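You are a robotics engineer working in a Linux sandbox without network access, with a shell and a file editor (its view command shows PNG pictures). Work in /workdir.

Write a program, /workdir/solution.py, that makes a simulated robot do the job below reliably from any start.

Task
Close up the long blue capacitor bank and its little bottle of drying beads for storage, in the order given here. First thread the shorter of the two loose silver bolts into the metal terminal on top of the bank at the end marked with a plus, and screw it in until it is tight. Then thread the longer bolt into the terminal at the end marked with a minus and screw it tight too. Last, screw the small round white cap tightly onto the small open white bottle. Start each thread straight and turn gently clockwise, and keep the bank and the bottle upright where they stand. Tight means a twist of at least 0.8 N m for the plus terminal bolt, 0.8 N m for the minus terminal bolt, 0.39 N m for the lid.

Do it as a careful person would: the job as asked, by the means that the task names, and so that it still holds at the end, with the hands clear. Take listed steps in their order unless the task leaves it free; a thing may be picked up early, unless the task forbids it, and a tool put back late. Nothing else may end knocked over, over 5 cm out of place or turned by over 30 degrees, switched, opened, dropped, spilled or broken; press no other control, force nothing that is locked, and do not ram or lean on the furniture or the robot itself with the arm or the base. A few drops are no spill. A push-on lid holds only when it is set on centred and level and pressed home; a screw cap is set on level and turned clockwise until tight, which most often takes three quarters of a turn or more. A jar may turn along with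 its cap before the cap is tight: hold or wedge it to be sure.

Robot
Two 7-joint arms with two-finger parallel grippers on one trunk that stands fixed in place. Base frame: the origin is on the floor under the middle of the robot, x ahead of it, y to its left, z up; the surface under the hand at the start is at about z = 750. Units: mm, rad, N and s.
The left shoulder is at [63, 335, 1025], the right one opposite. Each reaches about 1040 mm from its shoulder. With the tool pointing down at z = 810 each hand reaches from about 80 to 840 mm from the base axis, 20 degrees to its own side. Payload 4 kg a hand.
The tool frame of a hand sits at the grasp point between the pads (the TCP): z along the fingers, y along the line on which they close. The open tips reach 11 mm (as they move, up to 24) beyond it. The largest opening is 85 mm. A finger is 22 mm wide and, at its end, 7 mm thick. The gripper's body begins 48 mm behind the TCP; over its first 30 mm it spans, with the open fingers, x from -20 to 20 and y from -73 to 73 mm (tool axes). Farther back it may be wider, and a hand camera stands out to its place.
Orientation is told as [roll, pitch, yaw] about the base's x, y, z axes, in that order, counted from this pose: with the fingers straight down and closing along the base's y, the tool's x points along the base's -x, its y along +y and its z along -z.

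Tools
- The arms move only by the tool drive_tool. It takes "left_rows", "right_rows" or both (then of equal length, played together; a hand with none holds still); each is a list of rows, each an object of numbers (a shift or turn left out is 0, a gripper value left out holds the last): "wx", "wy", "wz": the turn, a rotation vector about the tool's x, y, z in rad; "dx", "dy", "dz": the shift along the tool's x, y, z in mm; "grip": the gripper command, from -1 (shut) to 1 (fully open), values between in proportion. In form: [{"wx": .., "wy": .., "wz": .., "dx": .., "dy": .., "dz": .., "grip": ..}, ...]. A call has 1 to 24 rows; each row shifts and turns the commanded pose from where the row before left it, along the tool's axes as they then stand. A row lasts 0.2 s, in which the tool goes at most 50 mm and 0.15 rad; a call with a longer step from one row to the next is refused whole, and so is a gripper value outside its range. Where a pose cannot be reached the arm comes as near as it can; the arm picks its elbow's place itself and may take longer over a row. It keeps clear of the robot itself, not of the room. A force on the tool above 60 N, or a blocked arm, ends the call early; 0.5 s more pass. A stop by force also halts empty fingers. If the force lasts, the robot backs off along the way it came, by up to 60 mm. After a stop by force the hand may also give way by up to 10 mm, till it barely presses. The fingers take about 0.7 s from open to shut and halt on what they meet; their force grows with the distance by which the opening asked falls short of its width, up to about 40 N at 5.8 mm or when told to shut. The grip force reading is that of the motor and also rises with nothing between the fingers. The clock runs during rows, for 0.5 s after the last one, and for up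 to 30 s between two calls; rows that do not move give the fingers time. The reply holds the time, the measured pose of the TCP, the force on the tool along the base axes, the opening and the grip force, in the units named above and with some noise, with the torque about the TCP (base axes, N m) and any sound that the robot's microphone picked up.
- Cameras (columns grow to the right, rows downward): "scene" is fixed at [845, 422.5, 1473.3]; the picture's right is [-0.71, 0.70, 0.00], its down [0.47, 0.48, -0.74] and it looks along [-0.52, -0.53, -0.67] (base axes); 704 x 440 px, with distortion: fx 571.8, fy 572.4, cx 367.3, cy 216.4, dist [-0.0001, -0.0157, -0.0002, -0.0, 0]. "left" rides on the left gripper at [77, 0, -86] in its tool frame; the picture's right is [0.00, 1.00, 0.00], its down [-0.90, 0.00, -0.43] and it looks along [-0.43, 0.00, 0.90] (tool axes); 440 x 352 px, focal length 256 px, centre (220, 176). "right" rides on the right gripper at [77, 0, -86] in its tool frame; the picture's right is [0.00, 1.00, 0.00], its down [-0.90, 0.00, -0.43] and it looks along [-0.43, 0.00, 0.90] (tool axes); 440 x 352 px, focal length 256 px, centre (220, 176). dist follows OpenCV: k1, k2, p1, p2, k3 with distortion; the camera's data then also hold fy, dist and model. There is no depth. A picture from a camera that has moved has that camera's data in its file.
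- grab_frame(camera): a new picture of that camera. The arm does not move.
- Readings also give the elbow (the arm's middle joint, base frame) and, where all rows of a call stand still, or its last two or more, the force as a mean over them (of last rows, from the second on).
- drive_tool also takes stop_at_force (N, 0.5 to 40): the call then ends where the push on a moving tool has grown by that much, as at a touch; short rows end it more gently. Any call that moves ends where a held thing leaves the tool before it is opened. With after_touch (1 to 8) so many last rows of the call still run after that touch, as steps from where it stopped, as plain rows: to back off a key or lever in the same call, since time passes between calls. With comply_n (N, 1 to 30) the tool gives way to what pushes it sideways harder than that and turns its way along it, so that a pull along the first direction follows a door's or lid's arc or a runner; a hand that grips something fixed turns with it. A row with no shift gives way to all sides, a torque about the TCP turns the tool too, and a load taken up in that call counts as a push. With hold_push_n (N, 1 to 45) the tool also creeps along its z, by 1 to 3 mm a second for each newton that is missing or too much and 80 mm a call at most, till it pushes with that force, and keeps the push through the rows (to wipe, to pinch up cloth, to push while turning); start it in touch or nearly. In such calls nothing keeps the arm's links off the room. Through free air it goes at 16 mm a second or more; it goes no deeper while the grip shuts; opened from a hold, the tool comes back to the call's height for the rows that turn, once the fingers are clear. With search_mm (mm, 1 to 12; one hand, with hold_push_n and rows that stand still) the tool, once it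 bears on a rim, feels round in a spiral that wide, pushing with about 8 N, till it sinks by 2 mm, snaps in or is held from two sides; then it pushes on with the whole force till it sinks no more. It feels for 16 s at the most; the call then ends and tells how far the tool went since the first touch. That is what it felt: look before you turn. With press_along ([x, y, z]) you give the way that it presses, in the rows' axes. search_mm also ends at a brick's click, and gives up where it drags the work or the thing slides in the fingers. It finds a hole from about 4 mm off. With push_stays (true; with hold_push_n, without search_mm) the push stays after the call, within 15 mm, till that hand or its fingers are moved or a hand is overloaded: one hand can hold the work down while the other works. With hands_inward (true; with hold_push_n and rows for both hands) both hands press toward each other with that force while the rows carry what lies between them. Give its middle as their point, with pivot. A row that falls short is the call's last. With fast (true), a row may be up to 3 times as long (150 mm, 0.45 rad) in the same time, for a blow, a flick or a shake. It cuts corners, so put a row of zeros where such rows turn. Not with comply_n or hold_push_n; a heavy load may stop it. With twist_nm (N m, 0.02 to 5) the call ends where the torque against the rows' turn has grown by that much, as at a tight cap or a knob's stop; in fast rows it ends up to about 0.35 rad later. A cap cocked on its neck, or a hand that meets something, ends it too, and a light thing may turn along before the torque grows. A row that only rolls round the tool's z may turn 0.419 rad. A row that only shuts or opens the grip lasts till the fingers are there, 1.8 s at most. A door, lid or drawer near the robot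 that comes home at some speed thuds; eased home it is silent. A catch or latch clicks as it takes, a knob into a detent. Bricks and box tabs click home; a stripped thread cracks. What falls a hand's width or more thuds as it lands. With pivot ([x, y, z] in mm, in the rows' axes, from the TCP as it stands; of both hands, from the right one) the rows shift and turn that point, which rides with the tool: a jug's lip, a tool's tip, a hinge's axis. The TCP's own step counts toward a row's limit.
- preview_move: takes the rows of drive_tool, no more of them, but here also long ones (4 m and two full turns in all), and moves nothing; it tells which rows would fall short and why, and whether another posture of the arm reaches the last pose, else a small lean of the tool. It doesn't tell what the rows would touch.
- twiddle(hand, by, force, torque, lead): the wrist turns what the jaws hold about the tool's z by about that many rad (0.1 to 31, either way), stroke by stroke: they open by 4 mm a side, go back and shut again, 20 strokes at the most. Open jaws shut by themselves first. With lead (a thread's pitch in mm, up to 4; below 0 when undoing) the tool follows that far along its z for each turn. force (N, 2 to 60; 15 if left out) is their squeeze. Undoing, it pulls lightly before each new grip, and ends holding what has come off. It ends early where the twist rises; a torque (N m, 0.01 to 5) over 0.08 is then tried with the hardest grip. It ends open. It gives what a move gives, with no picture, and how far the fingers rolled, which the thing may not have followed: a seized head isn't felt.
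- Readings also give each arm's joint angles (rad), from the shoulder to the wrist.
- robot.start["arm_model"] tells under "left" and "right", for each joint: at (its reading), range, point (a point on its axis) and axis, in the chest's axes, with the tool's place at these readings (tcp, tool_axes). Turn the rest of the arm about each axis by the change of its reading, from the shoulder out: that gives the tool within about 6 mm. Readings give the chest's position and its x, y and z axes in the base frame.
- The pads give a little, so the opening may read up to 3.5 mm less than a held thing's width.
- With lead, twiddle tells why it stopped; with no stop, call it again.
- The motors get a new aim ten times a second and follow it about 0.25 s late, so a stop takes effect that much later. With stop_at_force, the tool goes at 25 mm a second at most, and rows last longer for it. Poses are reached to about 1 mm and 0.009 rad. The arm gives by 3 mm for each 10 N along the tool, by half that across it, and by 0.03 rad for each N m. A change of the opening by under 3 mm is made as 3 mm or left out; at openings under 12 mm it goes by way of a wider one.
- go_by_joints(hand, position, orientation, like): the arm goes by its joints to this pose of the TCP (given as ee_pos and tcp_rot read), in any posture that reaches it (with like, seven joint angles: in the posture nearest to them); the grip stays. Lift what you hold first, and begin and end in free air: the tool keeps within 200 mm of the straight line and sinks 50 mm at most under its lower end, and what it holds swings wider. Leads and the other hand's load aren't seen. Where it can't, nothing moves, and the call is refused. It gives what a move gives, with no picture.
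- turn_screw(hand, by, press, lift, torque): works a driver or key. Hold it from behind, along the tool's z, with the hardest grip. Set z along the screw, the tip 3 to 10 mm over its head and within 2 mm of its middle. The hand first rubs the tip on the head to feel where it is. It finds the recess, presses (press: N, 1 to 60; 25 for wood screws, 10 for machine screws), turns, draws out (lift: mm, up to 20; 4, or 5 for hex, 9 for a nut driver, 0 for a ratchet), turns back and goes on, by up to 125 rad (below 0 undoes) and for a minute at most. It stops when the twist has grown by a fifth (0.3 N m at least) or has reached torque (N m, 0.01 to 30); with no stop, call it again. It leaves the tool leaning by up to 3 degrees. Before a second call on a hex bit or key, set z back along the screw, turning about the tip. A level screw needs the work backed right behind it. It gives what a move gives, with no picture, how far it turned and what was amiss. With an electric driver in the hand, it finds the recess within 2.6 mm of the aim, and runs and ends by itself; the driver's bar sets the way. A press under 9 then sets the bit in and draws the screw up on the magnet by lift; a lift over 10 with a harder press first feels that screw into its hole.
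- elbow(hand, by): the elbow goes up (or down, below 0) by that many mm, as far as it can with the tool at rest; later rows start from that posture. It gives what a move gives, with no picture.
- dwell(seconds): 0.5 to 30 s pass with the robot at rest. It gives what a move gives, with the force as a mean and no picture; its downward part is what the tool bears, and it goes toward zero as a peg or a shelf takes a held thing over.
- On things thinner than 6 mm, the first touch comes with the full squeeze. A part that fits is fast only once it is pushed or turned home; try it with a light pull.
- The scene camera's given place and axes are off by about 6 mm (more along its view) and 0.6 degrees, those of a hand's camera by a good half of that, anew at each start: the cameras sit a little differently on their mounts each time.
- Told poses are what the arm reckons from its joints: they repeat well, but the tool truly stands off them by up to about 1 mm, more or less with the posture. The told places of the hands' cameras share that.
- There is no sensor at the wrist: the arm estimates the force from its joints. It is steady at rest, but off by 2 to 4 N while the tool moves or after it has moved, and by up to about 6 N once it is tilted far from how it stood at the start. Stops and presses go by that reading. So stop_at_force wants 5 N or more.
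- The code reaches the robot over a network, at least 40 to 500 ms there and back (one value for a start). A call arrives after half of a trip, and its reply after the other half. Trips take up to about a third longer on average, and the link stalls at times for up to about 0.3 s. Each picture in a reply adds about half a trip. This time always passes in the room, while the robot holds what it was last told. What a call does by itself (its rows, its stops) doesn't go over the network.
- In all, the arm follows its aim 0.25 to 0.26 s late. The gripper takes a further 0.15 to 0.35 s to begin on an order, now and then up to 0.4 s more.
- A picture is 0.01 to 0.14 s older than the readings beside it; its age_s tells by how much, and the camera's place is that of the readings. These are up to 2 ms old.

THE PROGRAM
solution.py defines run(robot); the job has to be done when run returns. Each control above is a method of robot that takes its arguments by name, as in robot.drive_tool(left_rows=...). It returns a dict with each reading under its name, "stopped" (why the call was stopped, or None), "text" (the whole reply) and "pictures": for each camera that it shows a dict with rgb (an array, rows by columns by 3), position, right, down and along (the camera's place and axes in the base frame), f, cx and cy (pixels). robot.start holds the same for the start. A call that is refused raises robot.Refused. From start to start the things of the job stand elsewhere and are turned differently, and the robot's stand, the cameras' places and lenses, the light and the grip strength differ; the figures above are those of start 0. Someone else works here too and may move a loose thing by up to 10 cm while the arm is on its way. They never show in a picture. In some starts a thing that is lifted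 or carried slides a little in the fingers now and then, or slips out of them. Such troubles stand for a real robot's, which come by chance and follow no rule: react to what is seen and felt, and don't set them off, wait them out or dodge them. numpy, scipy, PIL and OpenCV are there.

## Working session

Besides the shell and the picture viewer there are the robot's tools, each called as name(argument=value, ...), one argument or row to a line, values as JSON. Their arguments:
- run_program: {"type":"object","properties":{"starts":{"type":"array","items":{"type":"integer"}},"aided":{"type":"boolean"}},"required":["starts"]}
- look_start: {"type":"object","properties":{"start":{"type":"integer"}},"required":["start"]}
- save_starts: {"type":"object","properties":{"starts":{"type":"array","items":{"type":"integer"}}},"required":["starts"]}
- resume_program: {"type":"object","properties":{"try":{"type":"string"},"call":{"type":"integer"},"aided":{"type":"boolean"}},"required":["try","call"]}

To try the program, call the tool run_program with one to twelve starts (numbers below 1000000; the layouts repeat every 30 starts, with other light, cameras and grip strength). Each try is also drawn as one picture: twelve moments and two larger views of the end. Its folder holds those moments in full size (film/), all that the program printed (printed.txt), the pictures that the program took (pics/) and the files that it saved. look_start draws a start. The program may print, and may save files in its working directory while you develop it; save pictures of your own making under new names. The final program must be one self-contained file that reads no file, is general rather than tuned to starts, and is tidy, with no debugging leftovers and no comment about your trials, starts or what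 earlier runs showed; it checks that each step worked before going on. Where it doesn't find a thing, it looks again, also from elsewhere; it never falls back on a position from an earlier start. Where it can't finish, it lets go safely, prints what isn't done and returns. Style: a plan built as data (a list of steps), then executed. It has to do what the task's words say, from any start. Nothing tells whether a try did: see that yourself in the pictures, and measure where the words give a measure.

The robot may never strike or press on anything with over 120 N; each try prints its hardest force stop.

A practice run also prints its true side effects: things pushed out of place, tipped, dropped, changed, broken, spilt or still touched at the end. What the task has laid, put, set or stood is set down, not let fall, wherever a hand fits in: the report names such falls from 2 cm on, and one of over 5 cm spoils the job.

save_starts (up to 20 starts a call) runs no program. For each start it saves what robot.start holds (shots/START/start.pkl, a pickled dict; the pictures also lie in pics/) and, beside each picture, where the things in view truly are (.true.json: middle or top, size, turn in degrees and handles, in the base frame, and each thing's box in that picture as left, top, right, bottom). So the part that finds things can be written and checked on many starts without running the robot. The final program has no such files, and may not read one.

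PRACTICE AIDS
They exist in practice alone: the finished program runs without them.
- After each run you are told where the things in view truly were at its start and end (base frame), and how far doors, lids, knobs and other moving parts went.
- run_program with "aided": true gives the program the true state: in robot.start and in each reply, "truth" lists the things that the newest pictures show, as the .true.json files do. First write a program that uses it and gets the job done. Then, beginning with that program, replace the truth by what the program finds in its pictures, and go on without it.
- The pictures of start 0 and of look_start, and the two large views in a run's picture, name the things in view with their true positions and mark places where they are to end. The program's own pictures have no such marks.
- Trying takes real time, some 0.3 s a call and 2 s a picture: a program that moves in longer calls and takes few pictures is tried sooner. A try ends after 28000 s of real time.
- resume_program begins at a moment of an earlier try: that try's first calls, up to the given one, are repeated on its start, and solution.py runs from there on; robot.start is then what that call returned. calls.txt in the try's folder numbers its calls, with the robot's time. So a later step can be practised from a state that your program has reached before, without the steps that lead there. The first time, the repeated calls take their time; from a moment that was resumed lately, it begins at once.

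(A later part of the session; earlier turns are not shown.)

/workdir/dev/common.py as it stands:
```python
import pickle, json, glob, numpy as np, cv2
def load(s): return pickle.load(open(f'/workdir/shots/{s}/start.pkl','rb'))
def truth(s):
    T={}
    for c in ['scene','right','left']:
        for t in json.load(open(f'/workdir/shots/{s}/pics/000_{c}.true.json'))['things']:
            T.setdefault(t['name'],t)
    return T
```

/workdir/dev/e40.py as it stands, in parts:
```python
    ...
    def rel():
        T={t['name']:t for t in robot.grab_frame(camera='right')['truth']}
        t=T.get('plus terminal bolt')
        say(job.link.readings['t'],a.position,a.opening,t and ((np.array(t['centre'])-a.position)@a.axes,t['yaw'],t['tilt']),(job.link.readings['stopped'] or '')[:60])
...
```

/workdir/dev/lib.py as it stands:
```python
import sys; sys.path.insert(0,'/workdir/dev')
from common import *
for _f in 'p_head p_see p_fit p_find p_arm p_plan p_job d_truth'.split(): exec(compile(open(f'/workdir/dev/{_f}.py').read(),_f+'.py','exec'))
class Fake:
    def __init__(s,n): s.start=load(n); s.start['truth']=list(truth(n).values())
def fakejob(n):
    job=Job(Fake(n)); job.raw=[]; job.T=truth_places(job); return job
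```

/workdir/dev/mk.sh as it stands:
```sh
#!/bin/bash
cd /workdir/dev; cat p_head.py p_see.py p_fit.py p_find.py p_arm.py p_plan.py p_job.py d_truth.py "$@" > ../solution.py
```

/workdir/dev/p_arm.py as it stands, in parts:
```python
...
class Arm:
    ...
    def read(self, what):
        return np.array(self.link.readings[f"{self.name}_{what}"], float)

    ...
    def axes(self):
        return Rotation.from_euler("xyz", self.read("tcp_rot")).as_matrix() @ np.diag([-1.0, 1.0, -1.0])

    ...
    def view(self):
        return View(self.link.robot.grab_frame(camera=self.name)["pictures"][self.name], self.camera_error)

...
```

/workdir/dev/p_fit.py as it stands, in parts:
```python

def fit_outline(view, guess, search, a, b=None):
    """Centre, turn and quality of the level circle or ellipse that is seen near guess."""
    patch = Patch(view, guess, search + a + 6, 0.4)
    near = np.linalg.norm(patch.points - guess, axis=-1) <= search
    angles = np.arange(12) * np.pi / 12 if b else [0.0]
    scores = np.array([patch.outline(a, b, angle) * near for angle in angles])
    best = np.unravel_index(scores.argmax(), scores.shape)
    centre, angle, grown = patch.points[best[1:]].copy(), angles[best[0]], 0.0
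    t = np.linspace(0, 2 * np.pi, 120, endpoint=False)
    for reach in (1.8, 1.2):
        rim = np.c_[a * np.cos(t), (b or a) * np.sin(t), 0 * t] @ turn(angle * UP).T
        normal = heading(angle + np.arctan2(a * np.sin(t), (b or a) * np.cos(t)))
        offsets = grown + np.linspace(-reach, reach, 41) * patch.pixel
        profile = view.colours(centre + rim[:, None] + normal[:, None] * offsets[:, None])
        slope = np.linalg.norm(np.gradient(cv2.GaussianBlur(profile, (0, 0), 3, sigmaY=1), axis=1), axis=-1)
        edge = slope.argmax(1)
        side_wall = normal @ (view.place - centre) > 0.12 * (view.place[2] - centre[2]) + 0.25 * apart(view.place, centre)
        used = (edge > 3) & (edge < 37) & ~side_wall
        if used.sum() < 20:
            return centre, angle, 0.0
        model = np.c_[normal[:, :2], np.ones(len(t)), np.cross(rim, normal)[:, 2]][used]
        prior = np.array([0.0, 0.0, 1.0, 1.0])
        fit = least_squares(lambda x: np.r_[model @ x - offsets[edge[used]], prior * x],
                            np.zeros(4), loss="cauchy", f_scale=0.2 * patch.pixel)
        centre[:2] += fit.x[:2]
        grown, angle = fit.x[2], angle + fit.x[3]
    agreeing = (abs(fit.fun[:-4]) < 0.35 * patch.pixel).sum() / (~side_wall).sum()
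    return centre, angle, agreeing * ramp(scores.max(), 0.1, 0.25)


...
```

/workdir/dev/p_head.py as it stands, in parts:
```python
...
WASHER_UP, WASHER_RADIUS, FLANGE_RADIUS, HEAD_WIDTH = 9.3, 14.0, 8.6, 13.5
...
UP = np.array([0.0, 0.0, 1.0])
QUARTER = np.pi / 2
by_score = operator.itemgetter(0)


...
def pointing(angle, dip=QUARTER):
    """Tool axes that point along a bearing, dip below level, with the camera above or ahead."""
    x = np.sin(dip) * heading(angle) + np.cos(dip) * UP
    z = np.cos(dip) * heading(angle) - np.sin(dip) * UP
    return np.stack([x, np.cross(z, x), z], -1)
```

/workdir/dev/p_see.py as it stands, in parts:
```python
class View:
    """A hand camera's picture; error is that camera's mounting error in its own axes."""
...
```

```bash
cd /workdir/dev; for f in e2 e3 e4 e5 e6 e7 e8 e9 e10 e11 e12 e13 e14; do echo "== $f: $(grep -c . $f.py) lines; $(grep -o 'twiddle([^)]*)\|hold_push_n=[0-9a-z]*\|turn_screw\|fast=True' $f.py | sort | uniq | tr '\n' ' ' | cut -c1-260)"; grep -h '^#\|^ *# ' $f.py | head -4; done; cat e40.py; ls ../runs/036_start90/pics | tail -30
```

```text
== e2: 31 lines; 
== e3: 16 lines; hold_push_n=8 
== e4: 5 lines; 
== e5: 12 lines; 
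== e6: 20 lines; 
== e7: 25 lines; 
== e8: 23 lines; hold_push_n=45 
== e9: 16 lines; 
== e10: 14 lines; 
== e11: 19 lines; 
== e12: 4 lines; 
== e13: 26 lines; 
== e14: 31 lines; 
def run(robot):
    job=Job(robot); hook(job,robot)
    for a in job.arms: a.swing_upright(*job.berth(a))
    a=job.arms[1]; a.move(np.array([440,-200,1070.]),pointing(0)); a.view(); job.park(a)
    truth_places(job)
    def rel():
        T={t['name']:t for t in robot.grab_frame(camera='right')['truth']}
        t=T.get('plus terminal bolt')
        say(job.link.readings['t'],a.position,a.opening,t and ((np.array(t['centre'])-a.position)@a.axes,t['yaw'],t['tilt']),(job.link.readings['stopped'] or '')[:60])
    p=job.places['short bolt']
    a.grip(34); job.travel(a,*tips_at(at_height(p,840),0.57),within=0.7); a.move(*tips_at(at_height(p,775),0.57),within=0.5,step=10); a.grip(0); rel()
    try:
        a.move(a.position+25*UP,step=10); rel()
        for i in range(8):
            for d in ([-60,0,0],[0,-120,0],[60,0,0],[0,120,0]):
                a.move(a.position+d); rel()
    except Setback as e: say(e); rel()
065_right.json
065_right.png
067_right.json
067_right.png
069_right.json
069_right.png
072_right.json
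072_right.png
074_right.json
074_right.png
076_right.json
076_right.png
079_right.json
079_right.png
081_right.json
081_right.png
083_right.json
083_right.png
086_right.json
086_right.png
088_right.json
088_right.png
090_right.json
090_right.png
093_right.json
093_right.png
095_right.json
095_right.png
097_right.json
097_right.png
```

```bash
cd /workdir/dev; cat e8.py; echo ------; cat e7.py; echo -----; ls -d ../runs/0{0,1}* | tr '\n' ' '; cat ../runs/036_start90/log.txt | cut -c1-150 | head -40; cat ../runs/036_start90/pics/097_right.json | head -c 700
```

```text
def run(robot):
    b=B(robot); h='right'
    def go(z,yaw=None):
        R=rotz(b.last['right_tcp_rot'][2] if yaw is None else yaw)@R0
        b.move(h,[608.7,-207.8,z],R,step=6,show=False);b.move(h,[608.7,-207.8,z],R,step=6,show=False)
    print('=== hex + press')
    for tw in (0.5,0.6,0.7,0.8):
        go(956,-1.2); b.call('drive_tool',right_rows=[{'grip':-1},{},{}])
        b.call('drive_tool',show=h,right_rows=[{}]*8,hold_push_n=45)
        o=b.call('drive_tool',show=h,right_rows=[{'wz':0.05}]*14,twist_nm=tw,hold_push_n=45)
        b.tr(h,'plus terminal bolt','super')
        b.call('drive_tool',right_rows=[{'dz':-4}]*3+[{'grip':0.0}])
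        if not o['stopped']: break
    go(975,-1.2)
    print('=== tips on washer + flange')
    for tw in (0.5,0.6,0.7,0.8):
        go(922,-1.2); b.call('drive_tool',right_rows=[{'grip':-1},{},{}])
        b.call('drive_tool',show=h,right_rows=[{}]*8,hold_push_n=45)
        o=b.call('drive_tool',show=h,right_rows=[{'wz':0.05}]*14,twist_nm=tw,hold_push_n=45)
        b.tr(h,'plus terminal bolt','super')
        b.call('drive_tool',right_rows=[{'dz':-4}]*3+[{'grip':0.0}])
        if not o['stopped']: break
    b.pic('scene','s')
------
def run(robot):
    b=B(robot); h='right'
    def back(g=0.0):
        b.call('drive_tool',right_rows=[{'grip':g}])
        a=b.last['right_joint angles'][6]; n=max(1,int(np.ceil(abs(1.3-a)/0.4)))
        b.call('drive_tool',right_rows=[{'wz':-(1.3-a)/n}]*n)
    def go(z,yaw=None):
        R=rotz(b.last['right_tcp_rot'][2] if yaw is None else yaw)@R0
        b.move(h,[608.7,-207.8,z],R,step=6,show=False);b.move(h,[608.7,-207.8,z],R,step=6,show=False)
    def peak(tag,z,ths,rate=0.1,ang=0.8,**k):
        print('=====',tag)
        for tw in ths:
            go(z,-1.05); b.call('drive_tool',right_rows=[{'grip':-1},{},{}])
            op=b.last['right_opening']
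            o=b.call('drive_tool',right_rows=[{'wz':rate}]*int(min(24,np.ceil(ang/rate))),twist_nm=tw,**k)
            print('  th',tw,'op',op,'->',o['right_opening'],'yaw',o['right_tcp_rot'][2],'Tz',o['right_wrist_torque'][2],'F',o['right_contact_force'],(o['stopped'] or '-')[:20])
            b.call('drive_tool',right_rows=[{'grip':0.0}])
            if not o['stopped']: break
        b.tr(h,'plus terminal bolt','super')
    peak('hex slow',955.5,(0.45,0.5,0.55,0.6,0.7),0.04)
    peak('hex quick',955.5,(0.5,0.55,0.6,0.7,0.8,0.9),0.4)
    peak('flange',945,(0.1,0.15,0.2,0.25,0.3,0.35,0.4),0.1)
    peak('washer',916,(0.2,0.3,0.4,0.5,0.6,0.8),0.1)
    go(955.5,-1.05)
    b.call('twiddle',show=h,hand=h,by=2.0,lead=1.25,torque=0.9,force=60); b.tr(h,'plus terminal bolt','super')
-----
../runs/003_start0 ../runs/004_start0 ../runs/005_start0 ../runs/006_start0 ../runs/007_start0 ../runs/008_start0 ../runs/009_start0 ../runs/010_start0 ../runs/011_start0 ../runs/012_start0 ../runs/013_start0 ../runs/014_start31 ../runs/014_start32 ../runs/014_start33 ../runs/014_start34 ../runs/014_start35 ../runs/014_start36 ../runs/015_start0 ../runs/015_start1 ../runs/015_start2 ../runs/015_start3 ../runs/015_start4 ../runs/015_start5 ../runs/015_start6 ../runs/015_start7 ../runs/015_start8 ../runs/015_start9 ../runs/016_start0 ../runs/017_start0 ../runs/017_start5 ../runs/018_start6 ../runs/019_start6 39.1 [380.4, -130.0, 798.6] 16.8 (array([-0.38269321, -0.21470411, 22.59927981]), 90.0, 1) 
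40.9 [379.9, -130.6, 823.3] 16.8 (array([ 0.36182886, -0.45256485, 22.30076826]), 90.0, 1) 
42.5 [319.8, -130.6, 823.3] 16.8 (array([ 0.44620217, -0.37658769, 22.30132474]), 90.0, 1) 
44.5 [319.9, -250.4, 823.8] 16.8 (array([ 0.25347702, -0.28381789, 22.80055255]), 90.0, 1) 
46.1 [381.0, -249.9, 823.7] 16.8 (array([-0.942809  , -0.45238679, 22.69815978]), 90.0, 1) 
48.2 [379.4, -130.1, 823.5] 16.8 (array([-0.32881729, -0.27657806, 22.49967519]), 90.0, 1) 
49.8 [320.2, -129.9, 823.4] 16.8 (array([-2.67222512e-01, -5.79056811e-04,  2.23995221e+01]), 90.0, 1) 
51.8 [320.0, -249.9, 823.2] 16.8 (array([-0.09807589,  0.08437348, 22.19984825]), 90.0, 1) 
53.5 [380.4, -250.4, 823.6] 16.8 (array([-0.70474873,  0.29153677, 22.5986357 ]), 90.0, 1) 
55.5 [379.7, -130.0, 823.9] 16.8 (array([ 0.20731996,  0.18392846, 22.90028796]), 90.0, 1) 
57.2 [320.3, -130.0, 824.1] 16.8 (array([-0.2993199 , -0.13792856, 23.09959704]), 90.0, 1) 
59.2 [320.5, -250.4, 823.7] 16.8 (array([-0.25256284, -0.60587406, 22.69954027]), 90.0, 1) 
60.9 [380.7, -249.6, 823.9] 16.8 (array([-8.51116827e-01, -1.53399135e-02,  2.28983704e+01]), 90.0, 1) 
62.9 [380.0, -130.2, 823.5] 16.8 (array([ 1.76887122e-02, -7.85298068e-02,  2.25007449e+01]), 90.0, 1) 
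64.5 [319.6, -130.3, 823.6] 16.8 (array([-0.45705698, -0.48546952, 22.60011987]), 90.0, 1) 
66.6 [319.6, -249.9, 823.7] 16.8 (array([-0.67293296, -0.19340776, 22.69735127]), 90.0, 1) 
68.3 [380.7, -250.1, 823.6] 16.8 (array([-0.64900988, -0.41598366, 22.59791459]), 90.0, 1) 
70.5 [380.0, -129.4, 823.9] 16.8 (array([ 0.10087645, -0.29126161, 22.90141897]), 90.0, 1) 
72.1 [319.9, -130.3, 823.8] 16.8 (array([ 0.13179736, -0.10774809, 22.8015574 ]), 90.0, 1) 
74.2 [320.1, -250.6, 824.9] 16.8 (array([ 0.12429953, -0.51363752, 22.90198083]), 90.0, 1) 
75.8 [380.3, -249.9, 824.4] 16.8 (array([-0.41863824, -0.03247154, 22.39829653]), 90.0, 1) 
77.8 [379.5, -129.5, 824.0] 16.8 (array([-0.77854737,  0.24009326, 21.99627739]), 90.0, 1) 
79.5 [320.0, -130.3, 824.0] 16.8 (array([ 0.04653246, -0.20679636, 23.00097976]), 90.0, 1) 
81.5 [319.7, -250.2, 824.0] 16.8 (array([-0.59716587, -0.49944892, 22.99834654]), 90.0, 1) 
83.2 [380.3, -250.4, 823.8] 16.8 (array([-0.15141827, -0.40739598, 22.8013399 ]), 90.0, 1) 
85.2 [380.3, -130.1, 823.6] 16.8 (array([-0.28935138, -0.15540214, 22.59982579]), 90.0, 1) 
86.8 [319.8, -130.2, 824.0] 16.8 (array([ 0.16121828,  0.03116203, 23.00115296]), 90.0, 1) 
88.8 [319.8, -250.2, 823.8] 16.8 (array([ 0.27622125, -0.10644243, 22.79983271]), 90.0, 0) 
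90.5 [380.1, -250.3, 824.3] 16.8 (array([ 0.07726804, -0.3512419 , 22.29934212]), 90.0, 0) 
92.5 [379.7, -129.9, 825.1] 16.8 (array([ 0.08845118,  0.31210091, 22.09988166]), 90.0, 1) 
94.1 [319.8, -129.8, 824.9] 16.8 (array([-0.0536577 ,  0.34491996, 22.89908625]), 90.0, 1) 
96.2 [320.1, -250.2, 825.7] 16.8 (array([-0.06693187, -0.19962927, 22.70012485]), 90.0, 1) 
97.8 [379.9, -250.3, 825.4] 16.8 (array([ 0.15619823, -0.17655231, 22.40099175]), 90.0, 1) 
99.9 [379.6, -129.6, 825.6] 16.8 (array([-0.81139496,  0.03515078, 22.59691135]), 90.0, 1) 
{"position": [444.8, -89.1, 911.8], "right": [0.5387, -0.8426, -0.001], "down": [-0.7618, -0.4876, 0.4266], "along": [-0.3598, -0.2291, -0.9045], "f": 256.3, "cx": 220.0, "cy": 176.0, "age_s": 0.052}
```

```bash
cd /workdir/dev; cut -c1-130 ../runs/036_start91/log.txt | awk 'NR%3==1' | head -14; ls ../runs/036_start91/pics | grep png | tr '\n' ' ' | cut -c1-700; python -c "
from PIL import Image
import glob
fs=sorted(glob.glob('../runs/036_start91/pics/*right.png'))
a=[Image.open(f).crop((150,170,290,310)).resize((560,560),Image.LANCZOS) for f in (fs[3],fs[-1])]
m=Image.new('RGB',(1120,560)); m.paste(a[0],(0,0)); m.paste(a[1],(560,0)); m.save('t.png')"
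```

```text
44.2 [381.5, -128.8, 804.3] 16.8 (array([-3.74303606, -0.37752899, 28.18558413]), 90.0, 1) 
54.7 [322.2, -249.2, 828.2] 17.2 (array([-2.88763209, -0.20120541, 40.12157895]), 88.0, 1) 
61.9 [321.4, -129.4, 829.2] 17.2 (array([-5.82413238,  0.18925863, 41.0097996 ]), 88.0, 2) 
69.7 [381.6, -128.8, 828.2] 17.2 (array([-6.27118783,  0.59114136, 40.99954579]), 88.0, 2) 
77.0 [382.6, -248.8, 828.8] 17.2 (array([-6.29698443,  0.59317137, 40.59354795]), 88.0, 2) 
84.7 [322.1, -249.5, 829.0] 17.2 (array([-5.46868224,  0.26498361, 40.82748214]), 88.0, 2) 
the right hand was stopped in row 3 (right hand): the held thing left the tool; the commanded pose is now the measured one
000_left.png 000_right.png 000_scene.png 006_right.png 021_right.png 026_right.png 028_right.png 031_right.png 033_right.png 035_right.png 038_right.png 040_right.png 043_right.png 045_right.png 048_right.png 050_right.png 053_right.png 055_right.png 057_right.png 060_right.png 062_right.png 065_right.png 067_right.png 
```

View /workdir/dev/t.png

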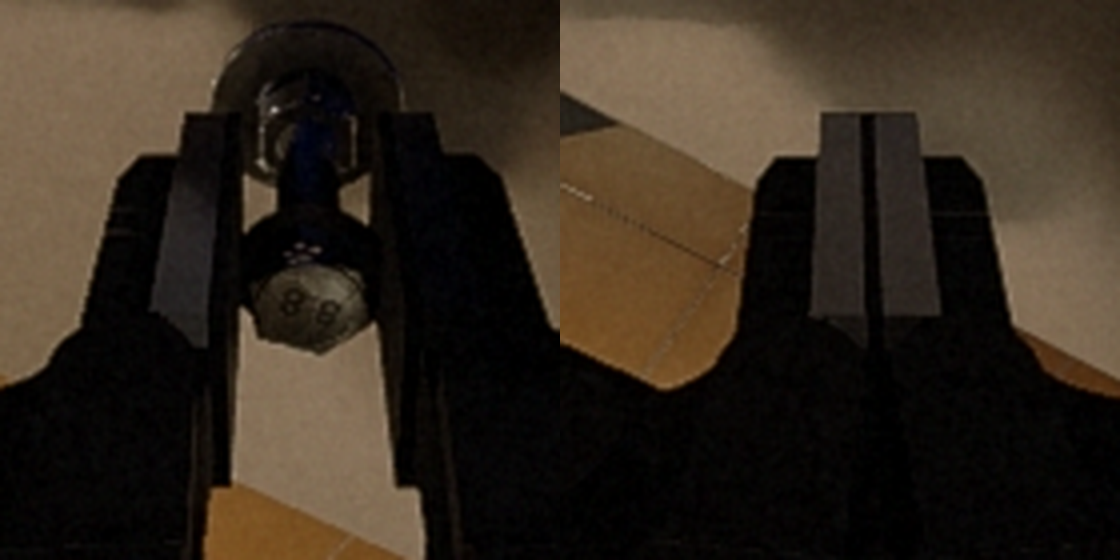

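```bash
cd /workdir/dev; python - <<'E'
s=open('p_fit.py').read()
s=s.replace('''def fit_outline(view, guess, search, a, b=None):
    """Centre, turn and quality of the level circle or ellipse that is seen near guess."""''','''def fit_outline(view, guess, search, a, b=None, arc=FAR):
    """Centre, turn and quality of the level circle or ellipse near guess, by its arc far from or near to the camera."""''')
s=s.replace('''side_wall = normal @ (view.place - centre) >''','''hidden = arc * normal @ (view.place - centre) >''').replace('side_wall','hidden')
open('p_fit.py','w').write(s)
s=open('p_head.py').read()
s=s.replace('QUARTER = np.pi / 2\n','QUARTER = np.pi / 2\nFAR, NEAR = 1, -1\n')
open('p_head.py','w').write(s)
E
cat > t12.py <<'E'
from lib import *
from PIL import Image
import re
for run in ('036_start90','036_start91'):
    fs=sorted(glob.glob(f'../runs/{run}/pics/*right.png'))
    L=[l for l in open(f'../runs/{run}/log.txt') if 'array' in l]
    fs=fs[2:]
    for f,l in list(zip(fs,L))[::3]:
        pic=json.load(open(f[:-3]+'json')); pic['rgb']=np.array(Image.open(f).convert('RGB'))
        v=View(pic); nums=[float(x) for x in re.findall(r'-?\d+\.?\d*(?:e-?\d+)?',l)]
        tcp=np.array(nums[1:4]); rel=np.array(nums[5:8]); axes=pointing(0.57)
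        c=tcp+axes@rel; w=c+(-26+WASHER_UP-1.2)*UP
        cen,_,q=fit_outline(v,w+[2,-2,0],7,WASHER_RADIUS,arc=NEAR)
        cen2,_,q2=fit_outline(v,w+[2,-2,0],7,WASHER_RADIUS)
        print(run,rel.round(1),((cen-tcp)@axes).round(1),round(q,2),((cen2-tcp)@axes).round(1),round(q2,2))
E
python t12.py
```

```text
036_start90 [-0.4 -0.2 22.6] [ 2.1 -1.3 40.5] 0.78 [ 2.  -1.3 40.5] 0.56
036_start90 [ 0.3 -0.3 22.8] [ 1.6 -1.2 40.7] 0.78 [ 2.1 -1.2 40.7] 0.54
036_start90 [-0.3 -0.   2.2] [ 5.8  2.2 20.1] 0.14 [ 6.2  2.1 20.1] 0.13
036_start90 [ 0.2  0.2 22.9] [ 1.5 -1.  40.8] 0.72 [ 2.  -1.  40.8] 0.5
036_start90 [-0.9 -0.   2.3] [ 6.5  2.1 20.2] 0.23 [ 6.9  2.3 20.2] 0.17
036_start90 [-0.7 -0.2 22.7] [ 1.4 -0.9 40.6] 0.79 [ 2.1 -0.9 40.6] 0.59
036_start90 [ 0.1 -0.1 22.8] [ 1.7 -1.3 40.7] 0.78 [ 2.4 -1.2 40.7] 0.51
036_start90 [-0.8  0.2 22. ] [ 1.5 -0.8 39.9] 0.73 [ 2.2 -0.7 39.9] 0.55
036_start90 [-0.2 -0.4 22.8] [ 1.1 -1.1 40.7] 0.74 [ 2.2 -1.1 40.7] 0.51
036_start90 [ 0.3 -0.1 22.8] [ 1.4 -1.  40.7] 0.83 [ 2.2 -1.  40.7] 0.5
036_start90 [-0.1  0.3 22.9] [ 1.7 -0.9 40.8] 0.77 [ 2.5 -0.8 40.8] 0.51
036_start90 [-0.8  0.  22.6] [ 1.6 -0.8 40.5] 0.74 [ 2.2 -0.8 40.5] 0.62
036_start91 [-3.7 -0.4 28.2] [-0.3  7.1 46.1] 0.0 [-1.2  6.8 46.1] 0.0
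036_start91 [-2.9 -0.2 40.1] [ 1.2  4.4 58. ] 0.9 [ 1.7  4.5 58. ] 0.76
036_start91 [-5.8  0.2 41. ] [ 0.3  5.3 58.9] 0.78 [ 0.5  5.4 58.9] 0.75
036_start91 [-6.3  0.6 41. ] [-0.6  5.8 58.9] 0.49 [-0.3  5.8 58.9] 0.59
036_start91 [-6.3  0.6 40.6] [-1.1  4.9 58.5] 0.72 [-0.5  5.  58.5] 0.71
036_start91 [-5.5  0.3 40.8] [-0.7  4.8 58.7] 0.8 [ 0.1  4.8 58.7] 0.76
```

```bash
cd /workdir/runs; for s in 92 98 99 100; do echo == $s; sed -n '/STEP.*set the cap/,$p' 035_start$s/printed.txt | cut -c1-170 | head -28; done; echo; grep -c pulled 035_start*/printed.txt | tr '\n' ' '; grep -h "stroke \(left\|right\)" 035_start*/printed.txt | tr '\n' ';'
```

```text
== 92
STEP 1006.7 set the cap on the bottle
  stance 0.18 right 30.0 [45.0, 90.0, 90.0] [1.12, 0.54, -0.07, 1.99, -0.83, -0.96, 0.47]
  sight bottle [545.76, 225.45, 814.0] off [-1.2, -2.06, 0.0] 69.89 0.89
  side grip [537.7, 221.8, 792.4] yaw [-1.2, 79.7, -151.49] F [-1.2, 2.2, 1.2] T [-0.55, 0.04, -0.32] 31.2  []
  sight bottle [546.92, 226.68, 814.0] off [-0.04, -0.83, 0.0] 64.14 0.71
  bottle turned -3.33
      truth silica gel bottle [547.0, 227.0, 782.0] -116.0 0 None
      truth lid [547.0, 227.0, 915.0] -170.0 0 None
  sight cap [547.1, 226.65, 920.6] off [0.8, -0.5, 0.0] 0.0 0.82
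  touch [547.0, 226.9, 834.3] yaw [0.0, 0.29, -104.79] F [-0.6, -1.7, 2.0] T [0.23, -0.06, 0.15] 30.4 stopped in row 14 (l []
  cap top 820.4
STEP 1050.7 screw the cap tight
  cap 90 tw 0.07 -0.45 [546.9, 227.1, 833.3] yaw [0.17, 0.17, 164.9] F [-2.3, 0.2, 5.4] T [0.19, -0.11, 0.07] 30.4  []
  cap 180 tw 0.10 -0.43 [546.9, 226.8, 832.3] yaw [-0.29, -0.23, 165.18] F [-2.2, -0.3, 6.6] T [0.26, 0.04, 0.1] 30.1  []
  cap 250 tw -0.06 -0.19 [547.3, 226.6, 831.2] yaw [-0.29, -0.06, -174.12] F [-1.2, -1.3, 0.3] T [0.27, -0.02, -0.06] 30.4 stopped in row 14 (l []
   CT0 0.09 -0.42 [-18.0, nan, -104.0, -60.0, -118.0]
   CT 0.5 0.39 -0.71 30.7 [0.0, nan, 0.0, -2.0, -1.0]
   CT 0.34 0.24 -0.55 30.7 [0.0, nan, 0.0, -5.0, -2.0]
   CT 0.29 0.18 -0.52 30.4 [0.0, nan, 0.0, -7.0, -5.0]
   CT 0.25 0.17 -0.41 30.4 [0.0, nan, 0.0, -9.0, -7.0]
   CT 0.18 0.08 -0.38 30.1 [0.0, nan, 0.0, -12.0, -10.0]
   CT 0.16 0.08 -0.31 29.6 [0.0, nan, 0.0, -14.0, -12.0]
   CT 0.02 -0.13 -0.32 28.8 [0.0, nan, 0.0, -16.0, -14.0]
   CT 0.03 -0.09 -0.26 28.5 [0.0, nan, 0.0, -19.0, -17.0]
   CT 0.0 -0.11 -0.22 27.5 [0.0, nan, 0.0, -21.0, -19.0]
   CT 0.28 0.16 -0.53 27.5 [0.0, nan, 0.0, -23.0, -21.0]
   CT 0.53 0.44 -0.71 27.2 [0.0, nan, 0.0, -25.0, -22.0]
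   CT 0.56 0.46 -0.77 27.2 [0.0, nan, 0.0, -27.0, -23.0]
== 98
STEP 932.1 set the cap on the bottle
  stance 0.4 right 66.0 [45.0, 90.0, 90.0] [0.93, 0.66, 0.06, 1.73, 0.43, -0.69, -0.33]
  sight bottle [512.92, 392.28, 814.0] off [-0.75, 0.66, 0.0] 2.89 0.91
  side grip [508.8, 381.3, 791.7] yaw [0.11, 79.98, -113.85] F [-0.4, -2.9, 0.4] T [0.23, 0.06, 0.37] 37.6  []
  sight bottle [514.41, 391.42, 814.0] off [0.74, -0.19, 0.0] -0.48 0.78
  bottle turned -0.79
      truth silica gel bottle [514.0, 392.0, 782.0] 4.0 0 None
      truth lid [514.0, 391.0, 914.0] -128.0 0 None
  sight cap [514.89, 390.09, 920.4] off [0.4, -0.93, 0.0] 0.0 0.87
  touch [513.4, 392.6, 834.8] yaw [-0.11, 0.0, -68.81] F [0.2, -1.6, 1.9] T [0.19, -0.02, 0.03] 30.4 stopped in row 13 (l []
  cap top 820.5
STEP 974.1 screw the cap tight
  cap 90 tw 0.06 0.48 [514.7, 391.9, 834.0] yaw [0.0, 0.11, -158.94] F [-0.7, -2.0, 7.4] T [0.2, 0.18, 0.06] 30.4  []
  cap 180 tw -0.06 0.58 [513.7, 391.4, 833.0] yaw [0.11, -0.11, -159.11] F [-3.2, -1.9, 6.2] T [0.27, 0.07, -0.06] 30.4  []
  cap 253 tw -0.23 0.84 [514.3, 390.5, 832.4] yaw [-0.17, 0.0, -142.04] F [-2.1, -1.2, -0.6] T [-0.06, -0.07, -0.23] 30.4 stopped in row 15 (l []
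   CT0 -0.23 0.49 [-140.0, nan, -77.0, -21.0, 7.0]
   CT 0.21 0.3 -0.04 37.2 [0.0, nan, 0.0, -2.0, -1.0]
   CT 0.32 0.43 -0.09 37.2 [0.0, nan, 0.0, -4.0, -1.0]
   CT 0.43 0.56 -0.16 37.2 [0.0, nan, 0.0, -6.0, -1.0]
   CT 0.41 0.5 -0.23 37.2 [0.0, nan, 0.0, -9.0, -1.0]
   CT 0.42 0.5 -0.27 37.2 [0.0, nan, 0.0, -11.0, -1.0]
   CT 0.47 0.57 -0.26 37.2 [0.0, nan, 0.0, -13.0, -1.0]
   CT 0.47 0.57 -0.28 37.2 [0.0, nan, 0.0, -15.0, -1.0]
   CT 0.64 0.73 -0.46 37.2 [0.0, nan, 0.0, -17.0, -2.0]
   CT 0.64 0.78 -0.35 37.6 [0.0, nan, 0.0, -20.0, -5.0]
== 99
STEP 926.0 set the cap on the bottle
  stance 0.14 left 300.0 [85.53, 90.0, 90.0] [-0.81, 0.4, -0.25, 2.32, 1.74, -1.35, -0.45]
  sight bottle [489.32, 161.39, 814.0] off [0.18, 0.34, 0.0] 103.07 0.69
  side grip [483.9, 170.6, 791.9] yaw [1.2, 79.87, 121.01] F [0.2, -0.3, 0.2] T [0.17, 0.08, 0.14] 27.4  []
  sight bottle [487.1, 161.4, 814.0] off [-2.05, 0.35, 0.0] 111.76 0.82
  bottle turned 12.63
      truth silica gel bottle [488.0, 162.0, 782.0] -69.0 0 None
      truth lid [489.0, 161.0, 916.0] 55.0 0 None
  sight cap [488.9, 160.17, 921.4] off [-0.44, -0.88, 0.0] 0.0 0.9
  touch [487.3, 162.8, 840.2] yaw [-0.11, -0.11, -154.7] F [-0.7, 3.1, 1.0] T [-0.43, 0.0, 0.05] 30.0 stopped in row 10 (r []
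  cap top 826.0
STEP 975.7 screw the cap tight
  cap 90 tw -0.05 0.05 [487.6, 161.6, 833.9] yaw [-0.52, -0.17, 115.39] F [-2.3, -0.5, 4.9] T [0.07, -0.05, -0.05] 30.0  []
  cap 180 tw 0.11 0.13 [487.2, 162.3, 832.5] yaw [-0.11, -0.29, 115.62] F [-3.8, -1.6, 6.8] T [0.09, -0.11, 0.11] 30.3  []
  cap 264 tw -0.20 0.41 [487.4, 161.6, 831.2] yaw [-0.4, -0.29, 121.58] F [1.1, 1.6, -0.8] T [-0.18, 0.21, -0.2] 30.0 stopped in row 16 (r []
   CT0 0.08 0.21 [nan, -138.0, 92.0, 150.0, -69.0]
   CT 0.24 0.33 -0.07 27.4 [nan, 0.0, 0.0, -2.0, -1.0]
   CT 0.33 0.43 -0.12 27.4 [nan, 0.0, 0.0, -4.0, -1.0]
   CT 0.38 0.49 -0.17 27.4 [nan, 0.0, 0.0, -6.0, -1.0]
   CT 0.42 0.51 -0.23 27.4 [nan, 0.0, 0.0, -8.0, -1.0]
   CT 0.43 0.51 -0.29 27.4 [nan, 0.0, 0.0, -10.0, -1.0]
   CT 0.48 0.55 -0.34 27.4 [nan, 0.0, 0.0, -12.0, -2.0]
   CT 0.64 0.77 -0.39 27.4 [nan, 0.0, 0.0, -15.0, -2.0]
   CT 0.68 0.8 -0.43 27.4 [nan, 0.0, 0.0, -17.0, -3.0]
== 100
STEP 933.0 set the cap on the bottle
  stance 0.41 right 66.0 [45.0, 90.0, 90.0] [1.07, 0.64, 0.06, 1.77, 0.23, -0.68, -0.19]
  sight bottle [456.04, 417.41, 814.0] off [-0.43, -1.04, 0.0] 33.9 0.88
  side grip [452.8, 408.2, 792.2] yaw [0.29, 80.1, -113.5] F [1.8, 3.6, 2.4] T [-0.35, 0.09, -0.26] 31.4  []
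  sight bottle [456.84, 417.12, 814.0] off [0.38, -1.33, 0.0] 31.04 0.78
  bottle turned 2.38
      truth silica gel bottle [457.0, 417.0, 782.0] 32.0 0 None
      truth lid [457.0, 418.0, 916.0] -127.0 0 None
  sight cap [456.91, 417.6, 921.8] off [-0.04, -0.52, 0.0] 0.0 0.92
  touch [457.7, 418.1, 839.4] yaw [0.4, -0.11, -69.1] F [-0.8, 0.1, 2.6] T [0.04, -0.28, 0.25] 30.4 stopped in row 8 (le []
  cap top 825.7
STEP 978.0 screw the cap tight
  cap 90 tw 0.05 -0.12 [458.6, 416.8, 833.6] yaw [0.0, -0.29, -159.11] F [-2.5, 1.0, 5.4] T [-0.16, 0.08, 0.05] 30.4  []
  cap 156 tw 0.18 -0.01 [457.2, 417.5, 833.7] yaw [-0.11, 0.17, -134.7] F [-0.3, -0.4, 0.0] T [0.05, -0.34, 0.18] 30.4 stopped in row 13 (l []
   CT0 0.19 -0.19 [nan, -162.0, 115.0, 76.0, 33.0]
   CT 0.17 0.17 -0.16 31.4 [nan, 0.0, 0.0, -2.0, 0.0]
   CT 0.11 0.1 -0.13 31.4 [nan, 0.0, 0.0, -4.0, -1.0]
   CT 0.12 0.1 -0.15 31.4 [nan, 0.0, 0.0, -6.0, 0.0]
   CT 0.12 0.11 -0.14 31.4 [nan, 0.0, 0.0, -8.0, 0.0]
   CT 0.09 0.05 -0.16 31.4 [nan, 0.0, 0.0, -11.0, 0.0]
   CT 0.07 0.03 -0.15 31.4 [nan, 0.0, 0.0, -13.0, 0.0]
   CT 0.04 -0.02 -0.15 31.4 [nan, 0.0, 0.0, -15.0, 0.0]
   CT 0.11 0.08 -0.16 31.4 [nan, 0.0, 0.0, -17.0, 0.0]
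   CT 0.1 0.07 -0.16 31.4 [nan, 0.0, 0.0, -20.0, 0.0]
   CT 0.11 0.09 -0.14 31.4 [nan, 0.0, 0.0, -22.0, 0.0]
   CT 0.15 0.15 -0.16 31.4 [nan, 0.0, 0.0, -25.0, 0.0]
   CT 0.14 0.13 -0.17 31.4 [nan, 0.0, 0.0, -27.0, 0.0]
   CT 0.13 0.12 -0.14 31.4 [nan, 0.0, 0.0, -29.0, 0.0]

035_start100/printed.txt:2 035_start101/printed.txt:1 035_start90/printed.txt:0 035_start91/printed.txt:0 035_start92/printed.txt:2 035_start93/printed.txt:1 035_start94/printed.txt:0 035_start95/printed.txt:0 035_start96/printed.txt:1 035_start97/printed.txt:0 035_start98/printed.txt:2 035_start99/printed.txt:2   stroke right 90.0 643.56;  stroke right 90.0 617.35;  stroke right 90.0 691.67;  stroke right 90.0 619.75;  stroke right 90.0 619.7;  stroke right 90.0 497.81;  stroke left 90.0 720.3;  stroke left 90.0 619.98;  stroke right 90.0 536.08;  stroke right 90.0 614.78;  stroke left 72.81 705.76;  stroke left 90.0 717.7;  stroke right 90.0 690.18;  stroke right 90.0 690.07;  stroke right 90.0 690.38;  stroke left 90.0 644.69;  stroke right 90.0 660.04;  stroke right 90.0 535.65;  stroke left 90.0 603.37;
```

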